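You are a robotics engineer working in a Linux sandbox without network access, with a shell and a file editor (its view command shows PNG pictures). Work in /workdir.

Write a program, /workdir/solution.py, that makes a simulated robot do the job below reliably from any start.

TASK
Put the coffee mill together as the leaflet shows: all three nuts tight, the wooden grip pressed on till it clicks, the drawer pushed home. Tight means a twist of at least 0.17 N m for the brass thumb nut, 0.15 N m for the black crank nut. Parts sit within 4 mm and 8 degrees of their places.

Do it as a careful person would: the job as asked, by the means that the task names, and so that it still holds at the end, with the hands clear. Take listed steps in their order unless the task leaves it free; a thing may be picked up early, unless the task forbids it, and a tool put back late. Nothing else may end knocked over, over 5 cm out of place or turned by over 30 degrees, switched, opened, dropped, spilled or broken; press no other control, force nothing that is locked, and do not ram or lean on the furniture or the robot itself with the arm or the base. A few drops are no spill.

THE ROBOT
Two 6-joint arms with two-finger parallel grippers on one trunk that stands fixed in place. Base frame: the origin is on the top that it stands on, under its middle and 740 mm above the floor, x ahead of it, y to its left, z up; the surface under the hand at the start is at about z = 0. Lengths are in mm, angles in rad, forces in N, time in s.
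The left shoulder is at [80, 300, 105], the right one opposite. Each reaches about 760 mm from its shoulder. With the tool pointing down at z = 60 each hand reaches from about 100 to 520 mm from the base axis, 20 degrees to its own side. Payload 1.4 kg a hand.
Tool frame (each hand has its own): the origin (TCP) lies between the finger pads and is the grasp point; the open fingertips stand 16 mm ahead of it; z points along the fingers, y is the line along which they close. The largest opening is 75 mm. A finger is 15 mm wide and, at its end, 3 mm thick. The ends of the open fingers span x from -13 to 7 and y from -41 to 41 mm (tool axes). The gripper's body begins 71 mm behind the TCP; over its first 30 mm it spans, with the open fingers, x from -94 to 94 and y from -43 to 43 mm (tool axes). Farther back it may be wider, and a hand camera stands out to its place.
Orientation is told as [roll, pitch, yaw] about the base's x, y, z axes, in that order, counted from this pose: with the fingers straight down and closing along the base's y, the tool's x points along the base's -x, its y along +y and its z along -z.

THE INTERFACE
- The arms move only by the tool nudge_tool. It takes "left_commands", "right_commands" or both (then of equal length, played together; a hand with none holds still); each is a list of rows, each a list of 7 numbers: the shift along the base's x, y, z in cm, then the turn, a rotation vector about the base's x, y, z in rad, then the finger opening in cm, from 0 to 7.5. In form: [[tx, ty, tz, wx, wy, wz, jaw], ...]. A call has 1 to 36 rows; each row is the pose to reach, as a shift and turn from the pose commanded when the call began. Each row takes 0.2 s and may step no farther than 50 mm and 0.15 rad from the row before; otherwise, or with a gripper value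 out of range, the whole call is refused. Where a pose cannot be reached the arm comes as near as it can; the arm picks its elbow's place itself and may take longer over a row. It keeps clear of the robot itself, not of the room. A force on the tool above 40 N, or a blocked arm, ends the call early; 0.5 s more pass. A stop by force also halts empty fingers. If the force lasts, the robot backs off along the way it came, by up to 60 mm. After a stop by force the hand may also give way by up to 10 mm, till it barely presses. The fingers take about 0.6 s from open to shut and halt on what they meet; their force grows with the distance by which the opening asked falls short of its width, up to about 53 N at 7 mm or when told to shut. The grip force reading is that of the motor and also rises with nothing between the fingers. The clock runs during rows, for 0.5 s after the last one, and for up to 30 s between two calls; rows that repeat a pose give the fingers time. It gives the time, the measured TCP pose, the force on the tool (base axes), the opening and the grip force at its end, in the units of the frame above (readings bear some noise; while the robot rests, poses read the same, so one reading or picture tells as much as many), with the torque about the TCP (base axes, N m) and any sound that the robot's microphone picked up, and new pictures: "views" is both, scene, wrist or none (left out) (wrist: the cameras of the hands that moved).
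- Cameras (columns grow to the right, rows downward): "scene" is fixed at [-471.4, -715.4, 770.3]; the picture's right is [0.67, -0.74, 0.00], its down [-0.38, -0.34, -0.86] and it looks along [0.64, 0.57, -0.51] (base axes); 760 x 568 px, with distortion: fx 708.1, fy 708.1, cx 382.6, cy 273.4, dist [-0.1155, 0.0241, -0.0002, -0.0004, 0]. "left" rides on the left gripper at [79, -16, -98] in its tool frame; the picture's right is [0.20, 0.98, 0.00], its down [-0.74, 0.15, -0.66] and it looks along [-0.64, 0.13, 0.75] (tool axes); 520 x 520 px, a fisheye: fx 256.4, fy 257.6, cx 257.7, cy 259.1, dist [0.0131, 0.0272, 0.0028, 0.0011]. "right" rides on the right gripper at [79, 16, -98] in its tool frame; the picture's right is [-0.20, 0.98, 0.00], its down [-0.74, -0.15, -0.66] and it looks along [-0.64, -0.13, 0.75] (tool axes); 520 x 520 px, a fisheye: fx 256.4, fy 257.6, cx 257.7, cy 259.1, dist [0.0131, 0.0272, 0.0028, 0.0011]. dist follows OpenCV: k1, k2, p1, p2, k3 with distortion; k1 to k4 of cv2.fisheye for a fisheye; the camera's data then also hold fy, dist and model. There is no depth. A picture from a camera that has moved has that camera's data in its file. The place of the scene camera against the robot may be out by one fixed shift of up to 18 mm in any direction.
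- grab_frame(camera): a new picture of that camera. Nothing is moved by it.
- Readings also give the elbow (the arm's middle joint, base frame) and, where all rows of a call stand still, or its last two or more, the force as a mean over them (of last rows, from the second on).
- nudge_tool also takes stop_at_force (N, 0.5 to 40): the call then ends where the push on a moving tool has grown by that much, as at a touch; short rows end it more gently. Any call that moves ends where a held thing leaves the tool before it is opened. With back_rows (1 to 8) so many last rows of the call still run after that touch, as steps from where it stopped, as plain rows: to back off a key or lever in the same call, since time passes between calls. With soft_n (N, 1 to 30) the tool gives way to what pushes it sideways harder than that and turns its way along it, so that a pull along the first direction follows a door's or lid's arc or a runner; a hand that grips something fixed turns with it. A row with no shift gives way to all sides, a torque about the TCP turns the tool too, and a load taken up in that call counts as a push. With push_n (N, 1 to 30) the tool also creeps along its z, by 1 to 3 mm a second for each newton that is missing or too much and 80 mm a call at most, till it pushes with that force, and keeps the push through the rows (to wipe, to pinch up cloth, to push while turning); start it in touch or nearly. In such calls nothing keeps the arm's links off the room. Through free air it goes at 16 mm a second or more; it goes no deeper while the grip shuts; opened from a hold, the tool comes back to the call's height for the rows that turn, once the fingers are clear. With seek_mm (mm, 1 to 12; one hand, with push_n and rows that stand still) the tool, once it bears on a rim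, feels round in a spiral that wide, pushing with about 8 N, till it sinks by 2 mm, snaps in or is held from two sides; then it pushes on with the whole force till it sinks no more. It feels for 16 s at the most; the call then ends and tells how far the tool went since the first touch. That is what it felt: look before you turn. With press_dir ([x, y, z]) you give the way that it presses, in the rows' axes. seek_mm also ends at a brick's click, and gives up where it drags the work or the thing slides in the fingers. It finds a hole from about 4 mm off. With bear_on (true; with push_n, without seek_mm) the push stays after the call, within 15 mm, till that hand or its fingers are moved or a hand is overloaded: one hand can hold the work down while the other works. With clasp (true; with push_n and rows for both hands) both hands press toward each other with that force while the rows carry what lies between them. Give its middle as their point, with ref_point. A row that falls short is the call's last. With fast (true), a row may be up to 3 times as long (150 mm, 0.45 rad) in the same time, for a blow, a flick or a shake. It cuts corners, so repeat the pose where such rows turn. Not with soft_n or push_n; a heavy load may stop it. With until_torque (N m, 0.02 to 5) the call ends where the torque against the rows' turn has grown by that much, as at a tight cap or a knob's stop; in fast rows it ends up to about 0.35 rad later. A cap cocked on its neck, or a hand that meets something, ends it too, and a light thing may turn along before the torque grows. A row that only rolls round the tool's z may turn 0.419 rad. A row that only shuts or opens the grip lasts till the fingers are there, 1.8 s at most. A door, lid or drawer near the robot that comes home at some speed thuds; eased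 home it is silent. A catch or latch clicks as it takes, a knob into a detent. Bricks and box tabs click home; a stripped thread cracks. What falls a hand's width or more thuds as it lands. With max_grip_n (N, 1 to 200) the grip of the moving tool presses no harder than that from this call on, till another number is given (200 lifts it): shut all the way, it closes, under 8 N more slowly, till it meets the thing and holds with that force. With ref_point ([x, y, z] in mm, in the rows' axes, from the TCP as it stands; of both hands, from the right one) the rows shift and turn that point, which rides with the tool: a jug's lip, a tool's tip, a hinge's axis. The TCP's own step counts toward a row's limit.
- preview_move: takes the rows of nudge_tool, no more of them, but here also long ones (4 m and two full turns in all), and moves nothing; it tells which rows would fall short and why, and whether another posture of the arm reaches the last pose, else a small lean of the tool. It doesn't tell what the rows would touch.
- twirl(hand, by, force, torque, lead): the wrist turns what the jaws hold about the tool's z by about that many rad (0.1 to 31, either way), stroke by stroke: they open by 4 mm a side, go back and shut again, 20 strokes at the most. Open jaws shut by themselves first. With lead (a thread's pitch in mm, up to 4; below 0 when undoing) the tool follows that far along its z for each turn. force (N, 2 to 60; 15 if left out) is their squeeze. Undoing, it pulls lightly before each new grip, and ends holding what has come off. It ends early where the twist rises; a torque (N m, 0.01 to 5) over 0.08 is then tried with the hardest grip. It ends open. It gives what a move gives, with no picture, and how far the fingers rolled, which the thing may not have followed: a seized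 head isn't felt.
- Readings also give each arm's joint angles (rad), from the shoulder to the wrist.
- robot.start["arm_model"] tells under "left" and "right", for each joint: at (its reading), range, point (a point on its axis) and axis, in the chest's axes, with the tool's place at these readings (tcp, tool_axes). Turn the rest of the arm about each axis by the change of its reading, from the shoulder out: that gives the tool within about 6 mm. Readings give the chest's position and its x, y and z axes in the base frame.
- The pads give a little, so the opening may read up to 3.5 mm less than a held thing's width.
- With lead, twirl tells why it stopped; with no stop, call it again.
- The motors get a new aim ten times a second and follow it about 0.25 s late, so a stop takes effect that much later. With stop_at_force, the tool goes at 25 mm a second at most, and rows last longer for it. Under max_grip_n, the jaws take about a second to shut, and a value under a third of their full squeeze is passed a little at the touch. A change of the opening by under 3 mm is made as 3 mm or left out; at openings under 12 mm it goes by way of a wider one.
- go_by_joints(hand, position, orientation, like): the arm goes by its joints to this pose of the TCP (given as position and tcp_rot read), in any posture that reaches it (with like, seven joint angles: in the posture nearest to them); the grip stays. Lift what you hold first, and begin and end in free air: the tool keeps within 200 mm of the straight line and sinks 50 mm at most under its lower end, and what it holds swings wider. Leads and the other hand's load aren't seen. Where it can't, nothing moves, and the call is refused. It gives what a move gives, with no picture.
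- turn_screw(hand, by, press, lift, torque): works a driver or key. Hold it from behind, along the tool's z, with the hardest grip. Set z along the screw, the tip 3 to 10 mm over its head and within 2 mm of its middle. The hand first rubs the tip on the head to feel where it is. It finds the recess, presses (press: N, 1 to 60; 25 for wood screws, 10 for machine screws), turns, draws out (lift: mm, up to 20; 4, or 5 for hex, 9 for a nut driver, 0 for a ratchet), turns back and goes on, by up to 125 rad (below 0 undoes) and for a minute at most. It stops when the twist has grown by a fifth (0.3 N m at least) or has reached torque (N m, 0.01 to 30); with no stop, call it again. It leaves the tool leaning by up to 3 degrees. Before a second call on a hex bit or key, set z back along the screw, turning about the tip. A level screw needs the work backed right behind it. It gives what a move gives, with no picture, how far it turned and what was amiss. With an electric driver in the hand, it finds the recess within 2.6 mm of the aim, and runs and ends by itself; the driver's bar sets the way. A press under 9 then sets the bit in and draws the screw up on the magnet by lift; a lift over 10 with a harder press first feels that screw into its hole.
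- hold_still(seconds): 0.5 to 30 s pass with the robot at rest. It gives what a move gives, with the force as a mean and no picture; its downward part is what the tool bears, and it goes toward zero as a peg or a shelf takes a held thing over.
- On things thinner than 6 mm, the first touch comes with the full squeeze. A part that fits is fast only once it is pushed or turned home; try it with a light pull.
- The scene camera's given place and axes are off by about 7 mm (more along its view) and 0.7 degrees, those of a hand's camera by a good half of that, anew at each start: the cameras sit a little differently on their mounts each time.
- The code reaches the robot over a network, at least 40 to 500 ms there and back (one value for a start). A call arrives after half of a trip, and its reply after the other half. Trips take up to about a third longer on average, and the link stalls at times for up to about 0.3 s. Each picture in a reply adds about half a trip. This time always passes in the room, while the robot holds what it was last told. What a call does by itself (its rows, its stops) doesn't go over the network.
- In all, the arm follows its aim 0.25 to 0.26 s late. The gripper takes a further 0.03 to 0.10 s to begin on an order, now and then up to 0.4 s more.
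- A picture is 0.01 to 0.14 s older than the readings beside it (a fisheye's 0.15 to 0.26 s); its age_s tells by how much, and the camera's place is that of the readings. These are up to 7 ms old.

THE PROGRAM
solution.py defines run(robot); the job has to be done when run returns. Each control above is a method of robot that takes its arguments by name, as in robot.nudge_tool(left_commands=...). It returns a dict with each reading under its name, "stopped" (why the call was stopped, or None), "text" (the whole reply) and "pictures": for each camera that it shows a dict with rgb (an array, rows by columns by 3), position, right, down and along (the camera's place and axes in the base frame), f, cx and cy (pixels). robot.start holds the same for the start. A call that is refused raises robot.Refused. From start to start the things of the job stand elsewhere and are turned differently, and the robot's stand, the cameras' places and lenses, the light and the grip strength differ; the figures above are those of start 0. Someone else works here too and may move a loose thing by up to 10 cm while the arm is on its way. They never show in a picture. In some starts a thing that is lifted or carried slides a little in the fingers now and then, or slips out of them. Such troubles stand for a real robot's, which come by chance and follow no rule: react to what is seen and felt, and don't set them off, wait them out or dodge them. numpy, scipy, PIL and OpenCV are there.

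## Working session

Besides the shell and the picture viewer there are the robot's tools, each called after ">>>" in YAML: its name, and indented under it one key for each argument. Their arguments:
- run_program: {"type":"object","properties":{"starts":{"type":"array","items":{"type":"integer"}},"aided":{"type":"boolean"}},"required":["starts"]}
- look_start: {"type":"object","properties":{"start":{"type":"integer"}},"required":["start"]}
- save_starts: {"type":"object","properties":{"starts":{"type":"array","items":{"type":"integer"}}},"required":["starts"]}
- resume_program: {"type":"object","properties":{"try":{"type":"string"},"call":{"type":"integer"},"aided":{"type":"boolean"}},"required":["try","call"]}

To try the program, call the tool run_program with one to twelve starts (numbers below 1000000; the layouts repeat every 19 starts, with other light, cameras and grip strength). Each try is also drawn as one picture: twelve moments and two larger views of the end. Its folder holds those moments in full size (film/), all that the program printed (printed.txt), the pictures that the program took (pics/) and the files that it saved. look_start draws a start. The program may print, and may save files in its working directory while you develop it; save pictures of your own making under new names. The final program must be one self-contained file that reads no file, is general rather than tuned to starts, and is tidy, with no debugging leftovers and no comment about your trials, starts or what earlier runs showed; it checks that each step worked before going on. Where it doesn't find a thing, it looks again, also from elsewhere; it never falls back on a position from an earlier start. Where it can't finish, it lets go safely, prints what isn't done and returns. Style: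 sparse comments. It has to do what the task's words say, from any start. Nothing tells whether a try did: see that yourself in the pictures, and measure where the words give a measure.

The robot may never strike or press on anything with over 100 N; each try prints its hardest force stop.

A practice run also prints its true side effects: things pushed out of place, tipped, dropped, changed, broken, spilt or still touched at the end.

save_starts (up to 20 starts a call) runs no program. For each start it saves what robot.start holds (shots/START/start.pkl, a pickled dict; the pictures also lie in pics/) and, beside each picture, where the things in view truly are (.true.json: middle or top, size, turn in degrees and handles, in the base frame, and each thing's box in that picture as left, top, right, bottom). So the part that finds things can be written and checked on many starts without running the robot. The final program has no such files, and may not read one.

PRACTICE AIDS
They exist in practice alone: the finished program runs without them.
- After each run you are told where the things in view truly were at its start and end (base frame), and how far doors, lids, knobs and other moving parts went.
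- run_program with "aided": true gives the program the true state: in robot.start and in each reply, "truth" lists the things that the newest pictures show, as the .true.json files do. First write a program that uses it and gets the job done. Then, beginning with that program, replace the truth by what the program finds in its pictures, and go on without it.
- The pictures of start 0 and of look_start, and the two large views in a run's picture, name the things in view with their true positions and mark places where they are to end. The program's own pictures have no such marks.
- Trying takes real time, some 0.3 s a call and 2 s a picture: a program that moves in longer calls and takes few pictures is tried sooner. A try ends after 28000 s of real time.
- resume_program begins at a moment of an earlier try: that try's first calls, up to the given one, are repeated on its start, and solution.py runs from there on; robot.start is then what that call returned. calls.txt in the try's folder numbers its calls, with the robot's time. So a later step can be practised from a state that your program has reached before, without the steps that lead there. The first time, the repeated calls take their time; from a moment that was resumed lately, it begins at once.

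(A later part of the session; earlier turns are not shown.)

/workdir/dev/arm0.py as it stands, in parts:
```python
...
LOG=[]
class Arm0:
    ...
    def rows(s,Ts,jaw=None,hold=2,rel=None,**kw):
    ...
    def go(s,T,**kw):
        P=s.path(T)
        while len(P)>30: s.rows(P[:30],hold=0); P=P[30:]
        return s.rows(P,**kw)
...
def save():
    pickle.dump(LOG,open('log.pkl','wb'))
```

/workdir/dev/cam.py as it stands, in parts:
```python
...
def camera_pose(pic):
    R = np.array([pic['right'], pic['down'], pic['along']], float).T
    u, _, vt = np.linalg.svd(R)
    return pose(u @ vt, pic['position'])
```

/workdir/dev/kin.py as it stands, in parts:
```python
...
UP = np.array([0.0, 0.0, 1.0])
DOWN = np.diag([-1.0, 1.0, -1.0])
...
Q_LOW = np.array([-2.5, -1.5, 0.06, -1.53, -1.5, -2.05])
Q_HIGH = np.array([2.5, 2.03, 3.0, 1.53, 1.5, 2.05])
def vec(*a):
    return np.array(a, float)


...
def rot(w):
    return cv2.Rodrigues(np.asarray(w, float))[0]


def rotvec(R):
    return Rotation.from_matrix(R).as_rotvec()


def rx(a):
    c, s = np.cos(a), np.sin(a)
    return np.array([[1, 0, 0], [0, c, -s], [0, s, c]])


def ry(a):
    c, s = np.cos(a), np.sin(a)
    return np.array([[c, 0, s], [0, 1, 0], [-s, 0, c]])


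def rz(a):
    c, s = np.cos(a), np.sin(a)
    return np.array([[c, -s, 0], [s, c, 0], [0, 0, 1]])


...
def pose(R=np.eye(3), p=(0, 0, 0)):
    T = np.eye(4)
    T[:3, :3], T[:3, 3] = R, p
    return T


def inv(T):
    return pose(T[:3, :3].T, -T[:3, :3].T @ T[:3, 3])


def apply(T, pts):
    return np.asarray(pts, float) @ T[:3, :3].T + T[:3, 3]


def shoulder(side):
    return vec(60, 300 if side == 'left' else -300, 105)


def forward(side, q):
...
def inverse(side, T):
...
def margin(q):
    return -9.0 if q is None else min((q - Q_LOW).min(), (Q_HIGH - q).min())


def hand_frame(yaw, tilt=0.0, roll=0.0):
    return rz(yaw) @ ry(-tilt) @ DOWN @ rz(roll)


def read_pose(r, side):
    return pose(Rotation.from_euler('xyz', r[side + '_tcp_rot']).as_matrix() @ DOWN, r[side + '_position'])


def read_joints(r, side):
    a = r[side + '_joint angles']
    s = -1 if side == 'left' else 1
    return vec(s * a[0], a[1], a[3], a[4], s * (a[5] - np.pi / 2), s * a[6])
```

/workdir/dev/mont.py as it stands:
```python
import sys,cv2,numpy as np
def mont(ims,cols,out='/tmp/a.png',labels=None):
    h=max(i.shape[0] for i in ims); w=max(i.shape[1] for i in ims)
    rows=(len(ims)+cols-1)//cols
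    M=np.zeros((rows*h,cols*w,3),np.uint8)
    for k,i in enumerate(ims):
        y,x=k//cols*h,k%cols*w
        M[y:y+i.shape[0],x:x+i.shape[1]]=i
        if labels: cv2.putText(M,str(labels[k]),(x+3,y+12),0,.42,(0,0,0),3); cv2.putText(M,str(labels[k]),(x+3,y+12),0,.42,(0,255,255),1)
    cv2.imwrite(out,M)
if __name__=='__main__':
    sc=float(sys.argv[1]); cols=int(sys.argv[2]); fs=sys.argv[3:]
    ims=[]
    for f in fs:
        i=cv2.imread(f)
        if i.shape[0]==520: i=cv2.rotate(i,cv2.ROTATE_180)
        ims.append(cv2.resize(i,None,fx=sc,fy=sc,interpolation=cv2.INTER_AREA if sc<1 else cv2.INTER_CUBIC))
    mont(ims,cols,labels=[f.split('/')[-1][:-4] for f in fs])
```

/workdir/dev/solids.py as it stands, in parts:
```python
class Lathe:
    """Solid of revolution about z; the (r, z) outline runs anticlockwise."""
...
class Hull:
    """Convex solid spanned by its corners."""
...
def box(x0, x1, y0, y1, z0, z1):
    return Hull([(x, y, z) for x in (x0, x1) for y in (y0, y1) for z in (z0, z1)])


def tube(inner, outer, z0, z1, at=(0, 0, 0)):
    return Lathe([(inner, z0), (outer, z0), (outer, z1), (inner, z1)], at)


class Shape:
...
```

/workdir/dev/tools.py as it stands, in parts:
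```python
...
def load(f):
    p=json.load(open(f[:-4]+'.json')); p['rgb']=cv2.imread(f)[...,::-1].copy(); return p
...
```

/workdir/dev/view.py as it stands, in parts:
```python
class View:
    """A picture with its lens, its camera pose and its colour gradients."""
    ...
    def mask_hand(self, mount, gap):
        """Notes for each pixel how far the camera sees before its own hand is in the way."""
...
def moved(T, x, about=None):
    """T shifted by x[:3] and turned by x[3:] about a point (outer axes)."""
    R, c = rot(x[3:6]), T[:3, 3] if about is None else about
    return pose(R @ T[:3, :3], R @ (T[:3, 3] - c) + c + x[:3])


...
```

View /tmp/a.png

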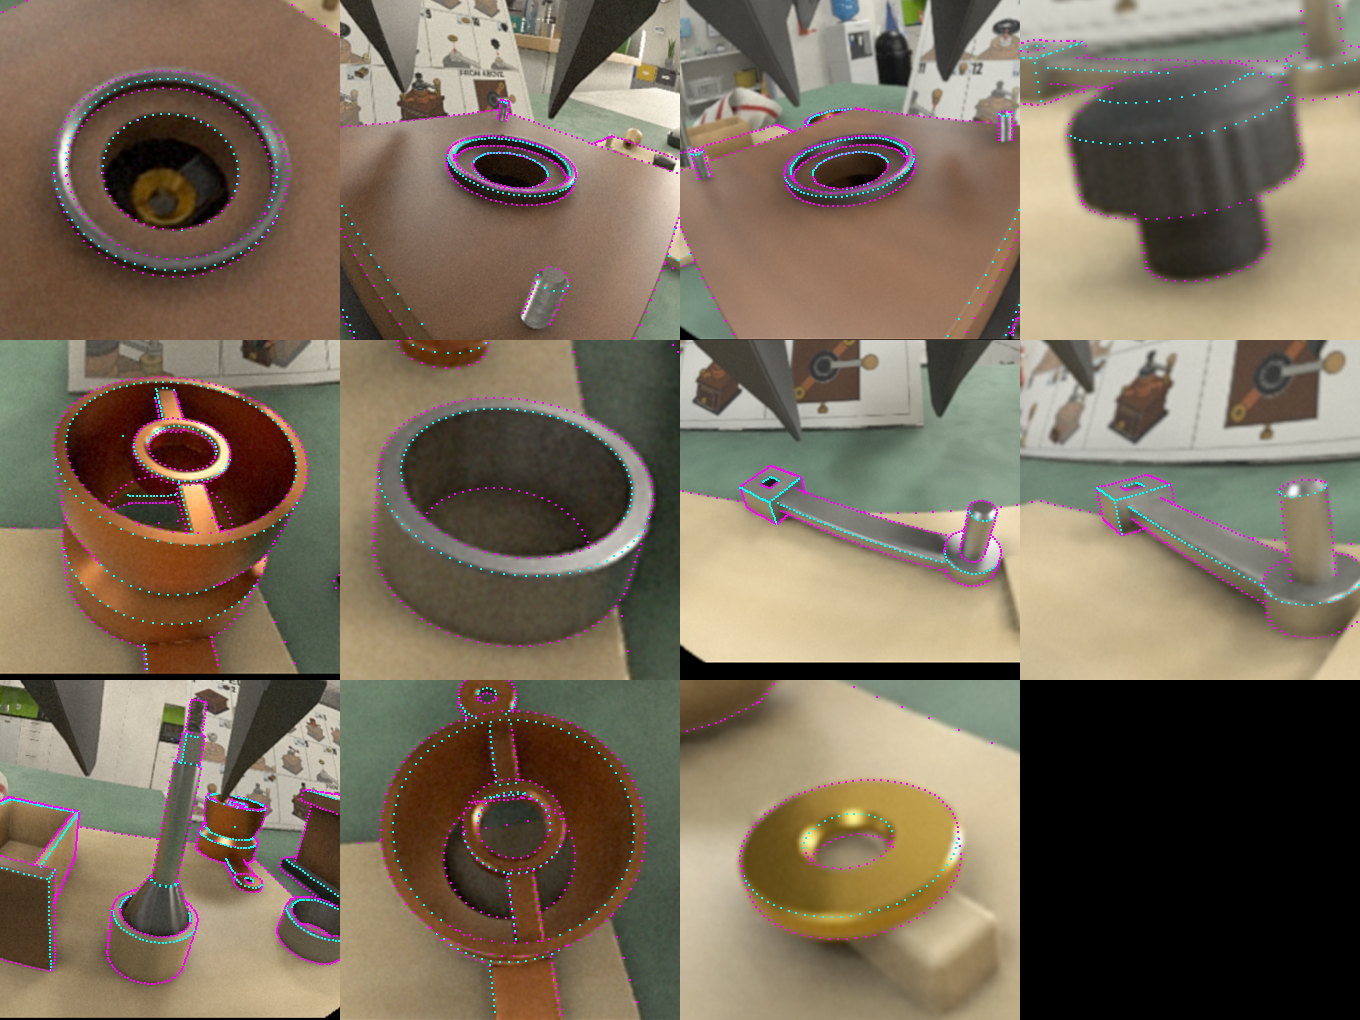

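```bash
cd /workdir/dev
cat > ex3.py <<'E'
def run(robot):
    np.set_printoptions(precision=1,suppress=True,linewidth=150)
    a=Arm0(robot,'right'); h='right'
    def show(tag,r=None):
        if r is not None: a.r=r
        LOG.append(dict(tag=tag,cmd=a.cmd,r=a.r))
    T=pose(hand_frame(0.3,.3),[300,-150,150]); a.go(T); q0=inverse(h,T)
    step=vec(1,1,1,2,1.5,2)*1e-3
    for k in list(range(0,14,2))+list(range(12,-14,-2))+[-6,0,6,12]:
        a.rows([forward(h,q0+k*step)],hold=0); show('s%d'%k)
    show('wait',robot.hold_still(seconds=2))
    for k in range(3):
        T=pose(hand_frame(0.3,.3),[300+10*k,-150,150]); t0=a.r['clock']
        a.cmd=T; show('gbj',robot.go_by_joints(hand=h,position=T[:3,3].tolist(),orientation=Rotation.from_matrix(T[:3,:3]@DOWN).as_euler('xyz').tolist()))
    T=pose(hand_frame(0,0),[330,-390,60]); a.go(pose(hand_frame(0,0),[330,-390,140]),jaw=0); a.go(T); show('above')
    a.rows([pose(T[:3,:3],T[:3,3]-[0,0,10*k]) for k in range(1,8)],stop_at_force=5); show('touch'); a.cmd=a.T
    show('rest',robot.hold_still(seconds=1))
    for k in range(4): a.rows([pose(a.cmd[:3,:3],a.cmd[:3,3]-[0,0,2])]); show('deeper')
    a.rows([pose(a.cmd[:3,:3],a.cmd[:3,3]+[0,0,14])]); show('up')
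    a.rows([a.cmd]*10,push_n=6); show('push')
    show('rest',robot.hold_still(seconds=1))
    a.rows([a.cmd]*10,push_n=12,bear_on=True); show('bear')
    show('rest',robot.hold_still(seconds=1))
    a.rows([pose(a.cmd[:3,:3],a.cmd[:3,3]+[0,0,30])]); show('up')
    LOG.append(dict(tag='pv',r=robot.preview_move(right_commands=[[-25,10,0,0,0,0,0],[-30,25,0,0,0,0,0],[-30,40,0,0,0,0,0]])))
    LOG.append(dict(tag='pv',r=robot.preview_move(right_commands=[[0,0,1,0,0,0,0]])))
    save()
E
cat kin.py arm0.py ex3.py > ../solution.py
```

```text
(no output)
```

>>> run_program:
  starts: [3]

```text
start 3: the program ran to its end; ended at 54 s after 46 calls; force stops 0; side effects: none; picture: runs/006_start3/film.png
truly, at the start (base frame, mm): coffee mill body middle [269.0, 71.0, 49.0], turned -93.0 degrees; ring burr middle [225.0, 187.0, 16.0], turned 28.0 degrees; burr spindle middle [230.0, 295.0, 64.0], turned -90.0 degrees; copper hopper middle [360.0, 247.0, 34.0], turned 150.0 degrees; spindle bush middle [185.0, -182.0, 17.0], turned -90.0 degrees; hopper cover middle [277.0, -110.0, 15.0], turned -90.0 degrees; mill crank middle [340.0, -177.0, 23.0], turned -90.0 degrees; brass washer middle [280.0, -245.0, 18.0], turned -90.0 degrees; grounds drawer middle [172.0, 389.0, 30.0], turned 175.0 degrees; brass thumb nut middle [342.0, -51.0, 18.0], turned -25.0 degrees; brass thumb nut middle [227.0, -184.0, 18.0], turned 37.0 degrees; black crank nut middle [282.0, -46.0, 20.0], turned -9.0 degrees; wooden crank grip middle [406.0, -174.0, 13.0], turned -83.0 degrees; table football ball middle [354.0, -357.0, 22.0], turned 106.0 degrees; small ball dish middle [354.0, -357.0, 10.0], turned -74.0 degrees; burr board middle [280.0, 300.0, 17.0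], turned -90.0 degrees
truly, at the end (base frame, mm): coffee mill body middle [269.0, 71.0, 49.0], turned -93.0 degrees; ring burr middle [225.0, 187.0, 16.0], turned 28.0 degrees; burr spindle middle [230.0, 295.0, 64.0], turned -90.0 degrees; copper hopper middle [360.0, 247.0, 34.0], turned 150.0 degrees; spindle bush middle [185.0, -182.0, 17.0], turned -90.0 degrees; hopper cover middle [277.0, -110.0, 15.0], turned -90.0 degrees; mill crank middle [340.0, -177.0, 23.0], turned -90.0 degrees; brass washer middle [280.0, -245.0, 18.0], turned -90.0 degrees; grounds drawer middle [172.0, 389.0, 30.0], turned 175.0 degrees; brass thumb nut middle [342.0, -51.0, 18.0], turned -25.0 degrees; brass thumb nut middle [227.0, -184.0, 18.0], turned 37.0 degrees; black crank nut middle [282.0, -46.0, 20.0], turned -9.0 degrees; wooden crank grip middle [406.0, -174.0, 13.0], turned -83.0 degrees; table football ball middle [354.0, -357.0, 22.0], turned 106.0 degrees; small ball dish middle [354.0, -357.0, 10.0], turned -74.0 degrees; burr board middle [280.0, 300.0, 17.0], turned -90.0 degrees
STOP stopped in row 6 (right hand): the force on the tool changed by as much as was asked; the commanded pose now lies on the row's line, as far along as the tool got []
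```

```bash
cd /workdir/dev; cat > t11.py <<'E'
from tools import *
L=pickle.load(open('../runs/006_start3/log.pkl','rb')); h='right'; q0=None
for e in L:
    t=e.get('tag'); r=e['r']
    if not t: continue
    if t=='pv': print({k:v for k,v in r.items()}); continue
    q=inverse(h,read_pose(r,h)); qc=inverse(h,e['cmd'])
    if t[0]=='s':
        if q0 is None: q0=qc
        print(t,(1000*(q-q0)).round().astype(int),end='; ')
    else: print('\n',t,r['clock'],r[h+'_position'],(read_pose(r,h)[:3,3]-e['cmd'][:3,3]).round(1),r[h+'_contact_force'],r.get(h+'_mean force'),r['stopped'],end='')
    if t in('touch','push','bear'): print([l for l in r['text'].split('\n') if not l.startswith(('left','right_','chest','clock','right joints'))])
E
python3 t11.py
```

```text
s0 [ -1   0   2  10 -10  -5]; s2 [ 2 -1  9  8 -6 -6]; s4 [5 1 8 8 1 3]; s6 [ 3  3 10  7  1  4]; s8 [8 6 9 9 6 8]; s10 [ 8  7  9 12  7  8]; s12 [13  7 14 14 14 19]; s12 [13  8 13 16 15 20]; s10 [10  9 12 16 15 20]; s8 [10 11  7 17 14 19]; s6 [ 8  9  8 16 14 20]; s4 [ 9  6  9 14 13 20]; s2 [ 5  6  3 14 13 17]; s0 [-2  3  1 10  4  8]; s-2 [-1  0  0  6  2  4]; s-4 [ 0  1 -1  3  3  5]; s-6 [-5 -6 -4 -4  0 -5]; s-8 [-6 -5 -4 -7 -7 -7]; s-10 [ -6  -5 -12  -6  -6  -7]; s-12 [-10  -7 -12 -12  -8 -12]; s-6 [ -5  -7 -10 -11  -8 -12]; s0 [  0  -4  -2 -10  -4  -8]; s6 [ 3  2  5  1 -2  2]; s12 [11  7 13 12  7 14]; 
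 wait 25.6 [293.8, -151.2, 144.0] [1.  1.8 0.9] [1.3, 0.1, 0.8] [0.96, 0.21, 1.04] None
 gbj 26.4 [296.8, -151.7, 147.8] [-3.2 -1.7 -2.2] [-0.5, 1.3, -1.8] None None
 gbj 27.2 [307.3, -152.3, 149.8] [-2.7 -2.3 -0.2] [-2.3, -2.0, -1.6] None None
 gbj 28.1 [317.3, -151.8, 149.0] [-2.7 -1.8 -1. ] [-2.3, -1.8, -1.5] None None
 above 32.3 [328.3, -390.3, 62.0] [-1.7 -0.3  2. ] [0.4, -0.1, 0.8] [-0.62, 0.24, 0.77] None
 touch 35.3 [326.3, -389.8, 16.3] [-3.7  0.2 26.3] [-1.4, 1.0, 2.3] None stopped in row 6 (right hand): the force on the tool changed by as much as was asked; the commanded pose now lies on the row's line, as far along as the tool got["stopped in row 6 (right hand): the force on the tool changed by as much as was asked; the commanded pose now lies on the row's line, as far along as the tool got"]

 rest 36.9 [326.3, -389.8, 16.4] [0.  0.  0.1] [-0.8, 0.3, 1.4] [-0.9, 0.38, 1.57] None
 deeper 38.1 [326.2, -389.9, 16.1] [-0.1 -0.1  1.8] [0.7, -1.1, 5.2] [0.59, 0.37, 4.29] None
 deeper 39.4 [326.0, -390.1, 15.6] [-0.3 -0.3  3.3] [3.1, -0.7, 10.9] [2.98, -0.51, 11.17] None
 deeper 40.6 [325.9, -390.1, 15.4] [-0.4 -0.3  5.1] [4.2, -0.5, 15.1] [3.68, -0.39, 15.02] None
 deeper 41.8 [326.2, -389.8, 14.9] [-0.1  0.   6.6] [4.0, -1.1, 20.1] [3.64, -0.8, 19.95] None
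 up 43.0 [326.2, -390.2, 20.2] [-0.1 -0.4 -2.1] [0.5, 0.5, -1.9] [0.35, -0.01, -1.99] None
 push 46.0 [324.9, -389.6, 16.0] [-1.4  0.2 -6.3] [0.4, -0.3, 5.6] [1.04, -0.14, 5.87] None[]

 rest 47.7 [324.9, -389.6, 16.0] [-1.4  0.2 -6.3] [1.0, -0.2, 4.9] [0.39, -0.16, 5.48] None
 bear 50.7 [324.2, -389.7, 15.3] [-2.1  0.1 -7. ] [3.4, -0.1, 14.0] [1.57, -0.18, 12.86] None[]

 rest 52.3 [324.3, -389.6, 15.5] [-2.   0.2 -6.8] [2.9, -1.0, 12.7] [2.67, -0.53, 13.39] None
 up 53.5 [326.5, -390.4, 39.7] [  0.2  -0.6 -12.6] [0.7, -0.2, -2.2] [0.74, -0.22, -1.68] None{'stopped': None, 'text': "right hand would fall short: row 1, 2, 3 (row 1: the arm would meet the robot's body; short by 146.0 mm and 0.0 rad; no clear posture reaches the last pose from here)", 'right hand would fall short': "row 1, 2, 3 (row 1: the arm would meet the robot's body; short by 146.0 mm and 0.0 rad; no clear posture reaches the last pose from here)", 'pictures': {}}
{'stopped': None, 'text': 'every row is in reach', 'every row is in reach': '', 'pictures': {}}
```

```bash
cd /workdir/dev
cat > parts.py <<'E'
def loft(*sections):
    corners = [[(x, y, z) for x in (far, near) for y in (inner, outer)] for z, far, near, inner, outer in sections]
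    return Shape(*(Hull(a + b) for a, b in zip(corners, corners[1:])))


def stepped(bore, neck, step, radius, height):
    return Shape(Lathe([(bore, 0), (neck, 0), (neck, step), (radius, step), (radius, height), (bore, height)]))


FINGER = loft((13.5, -2.05, 7.87, -0.59, 2.27), (10.8, -7.0, 6.96, -0.43, 3.37), (-11.85, -29.2, 6.96, 0.89, 7.38),
              (-54.1, -66.1, 6.96, 3.36, 24.9), (-62.0, -74.1, 6.96, 3.82, 24.9))
STUDS = [vec(47, 47, 0), vec(-47, -47, 0)]
TOP = 83.9
BOARD = 8.0

SHAPES = dict(
    board=Shape(box(-120, 120, -100, 100, 0, BOARD)),
    body=Shape(
        box(-66.7, 66.7, -66.7, 66.7, 0, 11.9), box(-57.2, -29.2, -57.2, 57.2, 11, 73.4),
        box(29.2, 57.2, -57.2, 57.2, 11, 73.4), box(-56, 56, -56.6, 56.6, 50.6, 73.4), box(-56, 56, 49, 56.6, 11, 72),
        box(-64.9, 64.9, -64.9, 64.9, 72.4, TOP), tube(23.1, 25.7, TOP, 87.6), tube(15.2, 15.25, TOP, TOP + 0.05),
        *(tube(0, 2.85, TOP - 1, 96, s) for s in STUDS)),
    ring=Shape(Lathe([(14.6, 0), (21.7, 0), (21.7, 16), (18.3, 16)])),
    spindle=Shape(
        Lathe([(0, 0), (3, 0), (3, 15), (13.5, 15), (13.5, 26.5), (5.4, 42.2), (4.9, 42.2), (4.9, 88.3), (0, 88.3)]),
        box(-3.25, 3.25, -3.25, 3.25, 87.3, 98.5), tube(0, 2.9, 97.5, 110.2)),
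    cup=Shape(tube(14.8, 17.9, BOARD, 33)),
    hopper=Shape(
        Lathe([(26.8, 0), (29.75, 0), (29.75, 16.8), (24.15, 21.7), (29.2, 34.8), (30.4, 52.1), (27.65, 52.1),
               (26.7, 34.8), (18.3, 21.7), (26.8, 15.8)]), tube(8.35, 11.8, 46, 50.1),
        *(s for g in (-1, 1) for s in (box(g * 28, g * 60.5, -8.8, 8.8, 0.6, 4.7), box(g * 11, g * 28.6, -2.8, 2.8, 46, 49.3),
                                       tube(3.6, 10.9, 0.6, 4.7, (g * 66.5, 0, 0))))),
    nut=stepped(3.1, 7.25, 7.1, 12.4, 18.7),
    bush=stepped(5.1, 7.95, 8.65, 11.95, 16.5),
    cover=Shape(Lathe([(12.8, 0), (30.4, 0), (30.4, 3.25), (17.7, 3.25), (17.7, 12.6), (12.8, 12.6)])),
    crank=Shape(
        box(-10, -3.25, -10, 10, 0, 12.2), box(3.25, 10, -10, 10, 0, 12.2), box(-10, 10, -10, -3.25, 0, 12.2),
        box(-10, 10, 3.25, 10, 0, 12.2), box(9, 81, -5.7, 5.7, 4.5, 9), tube(0, 8.9, 4.1, 11, (85.2, 0, 0)),
        tube(0, 3.95, 10, 28.2, (85.2, 0, 0))),
    washer=Shape(tube(4.2, 10.75, 0, 2.8)),
    cap=Shape(Lathe([(0, 12), (3.1, 12), (3.1, 0), (7.8, 0), (7.8, 10.8), (14, 10.8), (14, 19.9), (12.6, 21.6),
                     (9.3, 23.1), (0, 23.6)])),
    grip=Shape(Lathe([(0, 18), (4.4, 18), (4.4, 0), (8.75, 0), (9.6, 6.5), (13.2, 17), (14.4, 24.5), (13.6, 29.5),
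                      (11.3, 33), (7.5, 35.2), (0, 35.8)])),
    drawer=Shape(
        box(-27.7, -24.4, -1, 95.5, 0.5, 36.8), box(24.4, 27.7, -1, 95.5, 0.5, 36.8), box(-27.7, 27.7, 92.2, 95.5, 0.5, 36.8),
        box(-27.7, 27.7, -1, 2.5, 0.5, 36.8), box(-27.7, 27.7, -1, 95.5, 0.5, 3.8), box(-37.7, 37.7, -7.1, 0, 0, 45.75),
        Lathe([(0, 0), (3, 0), (3, 11.7), (8.75, 11.7), (8.75, 19.5), (0, 19.5)], (0, -7.1, 22.5), rx(np.pi / 2))))


def block(x0, x1, y0, y1, z0, z1):
    return pose(p=((x0 + x1) / 2, (y0 + y1) / 2, (z0 + z1) / 2)), vec(x1 - x0, y1 - y0, z1 - z0) / 2, False


def post(radius, z0, z1, x=0, y=0):
    return pose(p=(x, y, (z0 + z1) / 2)), vec(radius, radius, (z1 - z0) / 2), True


BULK = dict(
    board=[block(-120, 120, -100, 100, 0, BOARD)],
    body=[block(-67.5, 67.5, -67.5, 67.5, 0, 12), block(-58, 58, -58, 58, 0, TOP), block(-65, 65, -65, 65, 72, TOP),
          post(26, TOP, 88), *(post(3, TOP, 97, *s[:2]) for s in STUDS)],
    ring=[post(22, 0, 16)], spindle=[post(13.5, 0, 35), post(5, 0, 88), post(4, 0, 111)], cup=[post(18, 0, 33)],
    hopper=[post(30.5, 0, 52), block(-77.5, 77.5, -10, 10, 0, 5)],
    nut=[post(7.5, 0, 8), post(12.5, 7, 19)], bush=[post(8, 0, 9), post(12, 8.5, 17)],
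    cover=[post(30.5, 0, 3.5), post(18, 0, 13)],
    crank=[block(-10, 10, -10, 10, 0, 12), block(0, 85, -6, 6, 4, 9), post(9, 4, 11, 85), post(4, 4, 29, 85)],
    washer=[post(11, 0, 3)], cap=[post(8, 0, 11), post(14, 11, 24)], grip=[post(10, 0, 10), post(14.5, 10, 36)],
    drawer=[block(-28, 28, 0, 96, 0, 37), block(-38, 38, -7, 0, 0, 46), block(-9, 9, -27, 0, 13, 32)])


def placed(bulk, T):
    return [(T @ U, half, round_) for U, half, round_ in bulk]


class Obstacles:
    """Blocks and posts, with the clearance that they leave to a set of balls."""

    def __init__(self, items):
        self.items = list(items)
        frames = np.array([inv(U) for U, _, _ in self.items])
        self.R, self.t = frames[:, :3, :3], frames[:, :3, 3]
        self.half = np.array([h for _, h, _ in self.items])
        self.round = np.array([r for _, _, r in self.items])

    def distances(self, P, pick=slice(None)):
        L = np.abs(P @ self.R[pick].transpose(0, 2, 1) + self.t[pick, None])
        round_ = self.round[pick]
        L[round_, :, 0], L[round_, :, 1] = np.hypot(L[round_, :, 0], L[round_, :, 1]), 0
        L -= self.half[pick, None]
        return np.linalg.norm(np.maximum(L, 0), axis=2) + np.minimum(L.max(2), 0)

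    def clearance(self, balls, enough=40.0):
        low, high = balls[:, :3].min(0), balls[:, :3].max(0)
        reach = np.linalg.norm(high - low) / 2 + balls[:, 3].max() + enough
        near = self.distances(((low + high) / 2)[None])[:, 0] < reach
        return (self.distances(balls[:, :3], near) - balls[:, 3]).min(initial=enough)
E
cat > arm.py <<'E'
class Trouble(Exception):
    """A step did not go as planned."""


def finger_balls():
    z = vec(15, 11, -12, -54, -71)
    far, inner, outer = vec(-2, -7, -29, -66, -94), vec(0, 0, 1, 3.5, 4), vec(3, 3.5, 7.5, 25, 25)
    balls = []
    for h in (13.3, 9, 4, -2, -9, -17, -26, -36, -47, -59, -68):
        x0, y0, y1 = (np.interp(-h, -z, a) for a in (far, inner, outer))
        r = (y1 - y0) / 2
        for x in np.linspace(x0 + r, 7 - r * 0.8, int((7 - x0) / (r + 4)) + 1):
            balls.append((x, y0 + r, h, r))
    return np.array(balls)


FINGER_BALLS = finger_balls()
PALM_BALLS = np.array([(x, y, -84, 16) for x in (-72, -44, -14, -4) for y in (-48, -24, 0, 24, 48)]
                      + [(-44, 0, z, 35) for z in (-110, -140, -170)] + [(-80, 0, -112, 24)])
CALIBRATION_SPREAD = np.r_[0.01, 0.01, [0.045] * 4, 14, 4, 7, [0.008] * 3, 0.003, 0.007, 0.01, 0.015, [1.0] * 3, [0.005] * 3]
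FRICTION = vec(2, 3, 3.5, 10, 6, 7) * 1e-3


def carry(T, balls):
    return np.c_[apply(T, balls[:, :3]), balls[:, 3]]


def skeleton(side, q):
    """Points on the joints' axes and the axes, from the base out."""
    A, foot = rz(q[0]), shoulder(side)
    hub = foot + 20 * A[:, 0]
    elbow = hub + A @ ry(q[1]) @ vec(0, 0, 264)
    pitch = elbow + A @ ry(q[1] + q[2]) @ vec(-60, 0, 245)
    B = A @ ry(q[1] + q[2] + q[3])
    return np.array([foot, hub, elbow, pitch, pitch + 74 * B[:, 2]]), np.array([UP, A[:, 1], A[:, 1], A[:, 1], B[:, 0]])


def weight_torques(side, q):
    points, axes = skeleton(side, q)
    masses = vec(1.3, 1.0, 0.45, 1.1)
    middles = np.vstack([(points[1:4] + points[2:5]) / 2, apply(forward(side, q), (-38, 0, -120))])
    moments = np.cumsum((masses[:, None] * middles)[::-1], 0)[::-1] - np.cumsum(masses[::-1])[::-1, None] * points[1:]
    return 9.81e-3 * (moments[:, 0] * axes[1:, 1] - moments[:, 1] * axes[1:, 0])


def real_pose(side, q, theta, torques=None):
    """Where the tool really is at these readings: joint offsets, base error, sag and tool error."""
    q = q + theta[:6]
    q[1:5] += theta[12:16] * (weight_torques(side, q - theta[:6]) if torques is None else torques)
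    return moved(forward(side, q) @ pose(rot(theta[19:22]), theta[16:19]), theta[6:12], shoulder(side))


def apart(A, B):
    return np.linalg.norm(A[:3, 3] - B[:3, 3]), np.linalg.norm(rotvec(A[:3, :3] @ B[:3, :3].T))


def shifted(T, d):
    return pose(T[:3, :3], T[:3, 3] + d)


class Arm:
    def __init__(self, robot, side):
        self.robot, self.side = robot, side
        self.reading = robot.start
        self.theta = np.zeros(len(CALIBRATION_SPREAD))
        self.mount = inv(read_pose(robot.start, side)) @ camera_pose(robot.start['pictures'][side])
        self.cmd = read_pose(robot.start, side)
        self.synced = False
        self.jaw = 75.0
        self.load = np.zeros((0, 4))
        eye = self.mount[:3, 3]
        self.palm = np.vstack([PALM_BALLS, [(*(eye + [4, 0, -8]), 22), (45, eye[1] * 0.7, -120, 12), (15, eye[1] * 0.4, -125, 12)]])

    def get(self, name):
        return self.reading[f'{self.side}_{name}']

    @property
    def q(self):
        q = inverse(self.side, read_pose(self.reading, self.side))
        return read_joints(self.reading, self.side) if q is None else q

    @property
    def tool(self):
        return self.real(self.q)

    @property
    def gap(self):
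        return self.get('finger_gap')

    def real(self, q):
        return real_pose(self.side, q, self.theta)

    def solve(self, T):
        """Joint readings at which the tool really is at T, or None."""
        th = self.theta
        base = moved(np.eye(4), th[6:12], shoulder(self.side))
        q = inverse(self.side, inv(base) @ T @ inv(pose(rot(th[19:22]), th[16:19])))
        if q is None:
            return None
        q = q - th[:6]
        q[1:5] -= th[12:16] * weight_torques(self.side, q)
        return q

    def hand_balls(self, T, gap, loaded=True):
        one = FINGER_BALLS + [0, gap / 2, 0, 0]
        return carry(T, np.vstack([one, one * [1, -1, 1, 1], self.palm, self.load[:len(self.load) * loaded]]))

    def link_balls(self, q):
        p = skeleton(self.side, q)[0]
        return np.c_[np.vstack([np.linspace(p[2], p[3], 6), p[4:]]), [52, 42, 36, 34, 36, 42, 42]]

    def clearance(self, q, obstacles, gap=None):
        hand = self.hand_balls(self.real(q), self.jaw if gap is None else gap)
        return min(obstacles.clearance(hand), obstacles.clearance(self.link_balls(q)), self.self_clearance(q, hand))

    def self_clearance(self, q, hand):
        p = skeleton(self.side, q)[0]
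        spine = np.vstack([np.linspace(p[0] - [0, 0, 90], p[0], 4), np.linspace(p[1], p[2], 8)[:-2]])
        far = np.linalg.norm(hand[:, None, :3] - spine, axis=2) - hand[:, 3:] - np.r_[[52] * 5, [40] * 5]
        return far.min()

    def as_obstacles(self):
        p = skeleton(self.side, self.q)[0]
        balls = np.vstack([np.c_[np.linspace(p[1], p[2], 6), [44] * 6], self.link_balls(self.q),
                           carry(self.tool, np.vstack([self.palm[[0, 4, 15, 19]], self.palm[20:25], [(-20, 0, -45, 40), (0, 0, -5, 22)]]))])
        return [post(r, z - r, z + r, x, y) for x, y, z, r in balls] + [post(55, 0, 150, *p[0, :2])]

    def note(self, reply):
        self.reading = reply
        for arm in self.robot_arms:
            arm.reading = reply
        return reply

    def row(self, T):
        shift, turn = T[:3, 3] - self.cmd[:3, 3], rotvec(T[:3, :3] @ self.cmd[:3, :3].T)
        return [*map(float, shift / 10), *map(float, turn), float(np.clip(self.jaw, 0, 75) / 10)]

    def play(self, path, rest=0, **options):
        """Runs commanded poses as rows. Returns why it stopped early, or None."""
        path = list(path) + [path[-1]] * rest
        for first in range(0, len(path), 36):
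            part = path[first:first + 36]
            r = self.note(self.robot.nudge_tool(**{self.side + '_commands': [self.row(T) for T in part]}, **options))
            short = any('out of reach' in key for key in r)
            if r['stopped'] or short or {'push_n', 'soft_n'} & set(options):
                self.cmd, self.synced = read_pose(r, self.side), False
                return r['stopped'] or ('out of reach' if short else None)
            self.cmd = part[-1]
        return None

    def rows_between(self, q0, q1, stride=35.0, swing=0.13):
        n = 1
        while True:
            path = [forward(self.side, q) for q in np.linspace(q0, q1, n + 1)]
            worst = max(max(d / stride, a / swing) for d, a in map(apart, path, path[1:]))
            if worst <= 1:
                return path[1:]
            n = max(n + 1, int(n * worst))

    def sync(self):
        """Makes the commanded pose known again; only in free air."""
        if not self.synced:
            T = forward(self.side, np.clip(self.q, Q_LOW, Q_HIGH))
            angles = Rotation.from_matrix(T[:3, :3] @ DOWN).as_euler('xyz')
            try:
                self.note(self.robot.go_by_joints(hand=self.side, position=T[:3, 3].tolist(), orientation=angles.tolist(),
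                                                  like=self.get('joint angles')))
                self.cmd, self.synced = T, True
            except self.robot.Refused:
                pass

    def aimed(self):
        q = inverse(self.side, self.cmd)
        return self.q if q is None else q

    def route(self, goal, obstacles, room=14.0):
        """Joint waypoints to the goal that keep clear, or None."""
        start = self.q
        ends = [min(room, self.clearance(q, obstacles) - 1.5) for q in (start, goal)]
        places = [self.real(q)[:3, 3] for q in (start, goal)]

        def free(a, b):
            n = int(np.abs(b - a) @ [22, 22, 18, 14, 12, 8]) + 2
            for u in sorted(np.linspace(0, 1, n), key=lambda u: abs(u - 0.5)):
                q = a + (b - a) * u
                p = forward(self.side, q)[:3, 3]
                need = min(room, *(e + max(np.linalg.norm(p - c) - 25, 0) / 6 for e, c in zip(ends, places)))
                if self.clearance(q, obstacles) < need:
                    return False
            return True

        def raised(q, up):
            T = shifted(self.real(q), UP * up)
            for tilt in np.arange(0, 0.9, 0.1):
                high = self.solve(pose(rot(-tilt * rz(q[0])[:, 1]) @ T[:3, :3], T[:3, 3]))
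                if margin(high) > 0:
                    return high
            return q

        if free(start, goal):
            return [goal]
        for up0, up1 in ((40, 40), (90, 40), (40, 90), (90, 90), (150, 60), (60, 150), (150, 150), (220, 220)):
            a, b = raised(start, up0), raised(goal, up1)
            if free(start, a) and free(b, goal) and free(a, b):
                return [a, b, goal]
        random = np.random.default_rng(0)
        trees = [[[start]], [[goal]]]
        for k in range(300):
            mine, other = trees[k % 2], trees[1 - k % 2]
            base = mine[random.integers(len(mine))]
            q = raised(base[-1], random.uniform(0, 90)) + random.normal(size=6) * random.choice([0.03, 0.1, 0.3])
            if margin(q) > 0 and free(base[-1], q):
                mine.append(base + [q])
                near = min(other, key=lambda branch: np.abs(branch[-1] - q).sum())
                if free(q, near[-1]):
                    way = mine[-1] + near[::-1]
                    return (way if k % 2 == 0 else way[::-1])[1:]
        return None

    def travel(self, goal, obstacles, **options):
        way = self.route(goal, obstacles)
        if way is None:
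            raise Trouble('no free way for the ' + self.side + ' arm')
        way = [self.aimed()] + way
        path = [T for a, b in zip(way, way[1:]) for T in self.rows_between(a, b)]
        before = inverse(self.side, path[-2]) if len(path) > 1 else way[0]
        stop = self.play(path[:-1] + self.rows_between(before, goal, 14, 0.07), **options)
        if stop:
            raise Trouble(f'the {self.side} arm was stopped on its way: {stop}')
        self.sync()

    def picture(self):
        self.play([self.cmd], rest=1, views='wrist')
        return self.view(self.reading)

    def view(self, reply):
        view = View(reply['pictures'][self.side], self.tool @ self.mount)
        view.mask_hand(self.mount, self.gap)
        view.arm, view.q = self, self.q
        return view
E
cat > ex4.py <<'E'
import pickle
SURVEY = [(0, 290, 200, 14, 0, 0), (-12, 170, 195, 12, 0, 0), (15, 210, 195, 10, -6, -75), (22, 330, 195, 18, -8, -60),
          (38, 400, 190, 24, 0, 0), (48, 330, 205, 38, 12, 20), (58, 240, 200, 12, 0, 0), (45, 260, 195, 10, 8, 70), (12, 300, 195, 14, 10, 65)]
def survey_pose(side, az, r, z, tilt, lean, roll):
    s = 1 if side == 'right' else -1
    az, tilt, lean, roll = np.radians([s * az, tilt, s * lean, s * roll])
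    return pose(rz(az) @ ry(-tilt) @ rx(lean) @ DOWN @ rz(-roll), shoulder(side) * [1, 1, 0] + rz(az) @ vec(r, 0, z))
def parked(side):
    return vec(0.75 if side == 'left' else -0.75, -0.25, 1.55, 1.2, 0, 0)
def run(robot):
    arms=[Arm(robot,s) for s in ('right','left')]; out=[]
    for a in arms: a.robot_arms=arms
    base=[block(-300,900,-900,900,-50,0),block(100,420,-200,520,0,125),block(480,900,-300,420,0,270)]
    for a in arms:
        a.play([shifted(a.cmd,[-10,0,12]),pose(hand_frame(0,.12),a.cmd[:3,3]+[-20,0,40]),pose(hand_frame(0,.24),a.cmd[:3,3]+[-30,0,70])]); a.sync()
    def obs(a): return Obstacles(base+[b for o in arms if o is not a for b in o.as_obstacles()])
    arms[1].travel(parked('left'),obs(arms[1]))
    for a in arms:
        for k,p in enumerate(SURVEY):
            q=a.solve(survey_pose(a.side,*p))
            if margin(q)<0: print('unreach',p,q); continue
            a.jaw=(75,50,30)[k%3]
            a.travel(q,obs(a),rest=3,views='wrist'); out.append((a.side,a.reading))
        a.travel(parked(a.side),obs(a))
    pickle.dump((robot.start,out),open('log.pkl','wb'))
E
cat kin.py cam.py solids.py view.py parts.py arm.py ex4.py > ../solution.py
python3 - <<'E'
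exec(open('../solution.py').read())
np.set_printoptions(precision=2,suppress=True)
for p in SURVEY:
    T=survey_pose('right',*p); q=inverse('right',T); print(p,q,round(margin(q),2),apply(T,[79,16,-98]).round())
print(forward('right',parked('right'))[:3,3], len(FINGER_BALLS))
E
```

```text
(0, 290, 200, 14, 0, 0) [ 0.    0.05  1.46  1.39 -0.    0.  ] 0.14 [ 250. -284.  276.]
(-12, 170, 195, 12, 0, 0) [-0.21 -0.36  1.82  1.47  0.    0.  ] 0.06 [ 134. -299.  274.]
(15, 210, 195, 10, -6, -75) [ 0.13 -0.31  1.79  1.47  0.08  1.18] 0.06 [ 220. -164.  282.]
(22, 330, 195, 18, -8, -60) [0.34 0.04 1.51 1.27 0.12 1.  ] 0.26 [ 285. -113.  269.]
(38, 400, 190, 24, 0, 0) [0.66 0.31 1.22 1.2  0.   0.  ] 0.33 [ 277. -110.  247.]
(48, 330, 205, 38, 12, 20) [ 0.76 -0.19  1.78  0.9  -0.26 -0.41] 0.63 [ 224. -166.  230.]
(58, 240, 200, 12, 0, 0) [ 1.01 -0.1   1.61  1.43  0.   -0.  ] 0.1 [ 122. -171.  279.]
(45, 260, 195, 10, 8, 70) [ 0.86 -0.11  1.64  1.43 -0.13 -1.15] 0.1 [ 262. -214.  274.]
(12, 300, 195, 14, 10, 65) [ 0.25 -0.02  1.56  1.35 -0.17 -1.1 ] 0.18 [ 305. -331.  266.]
[ 267.27 -493.09  265.3 ] 52
```

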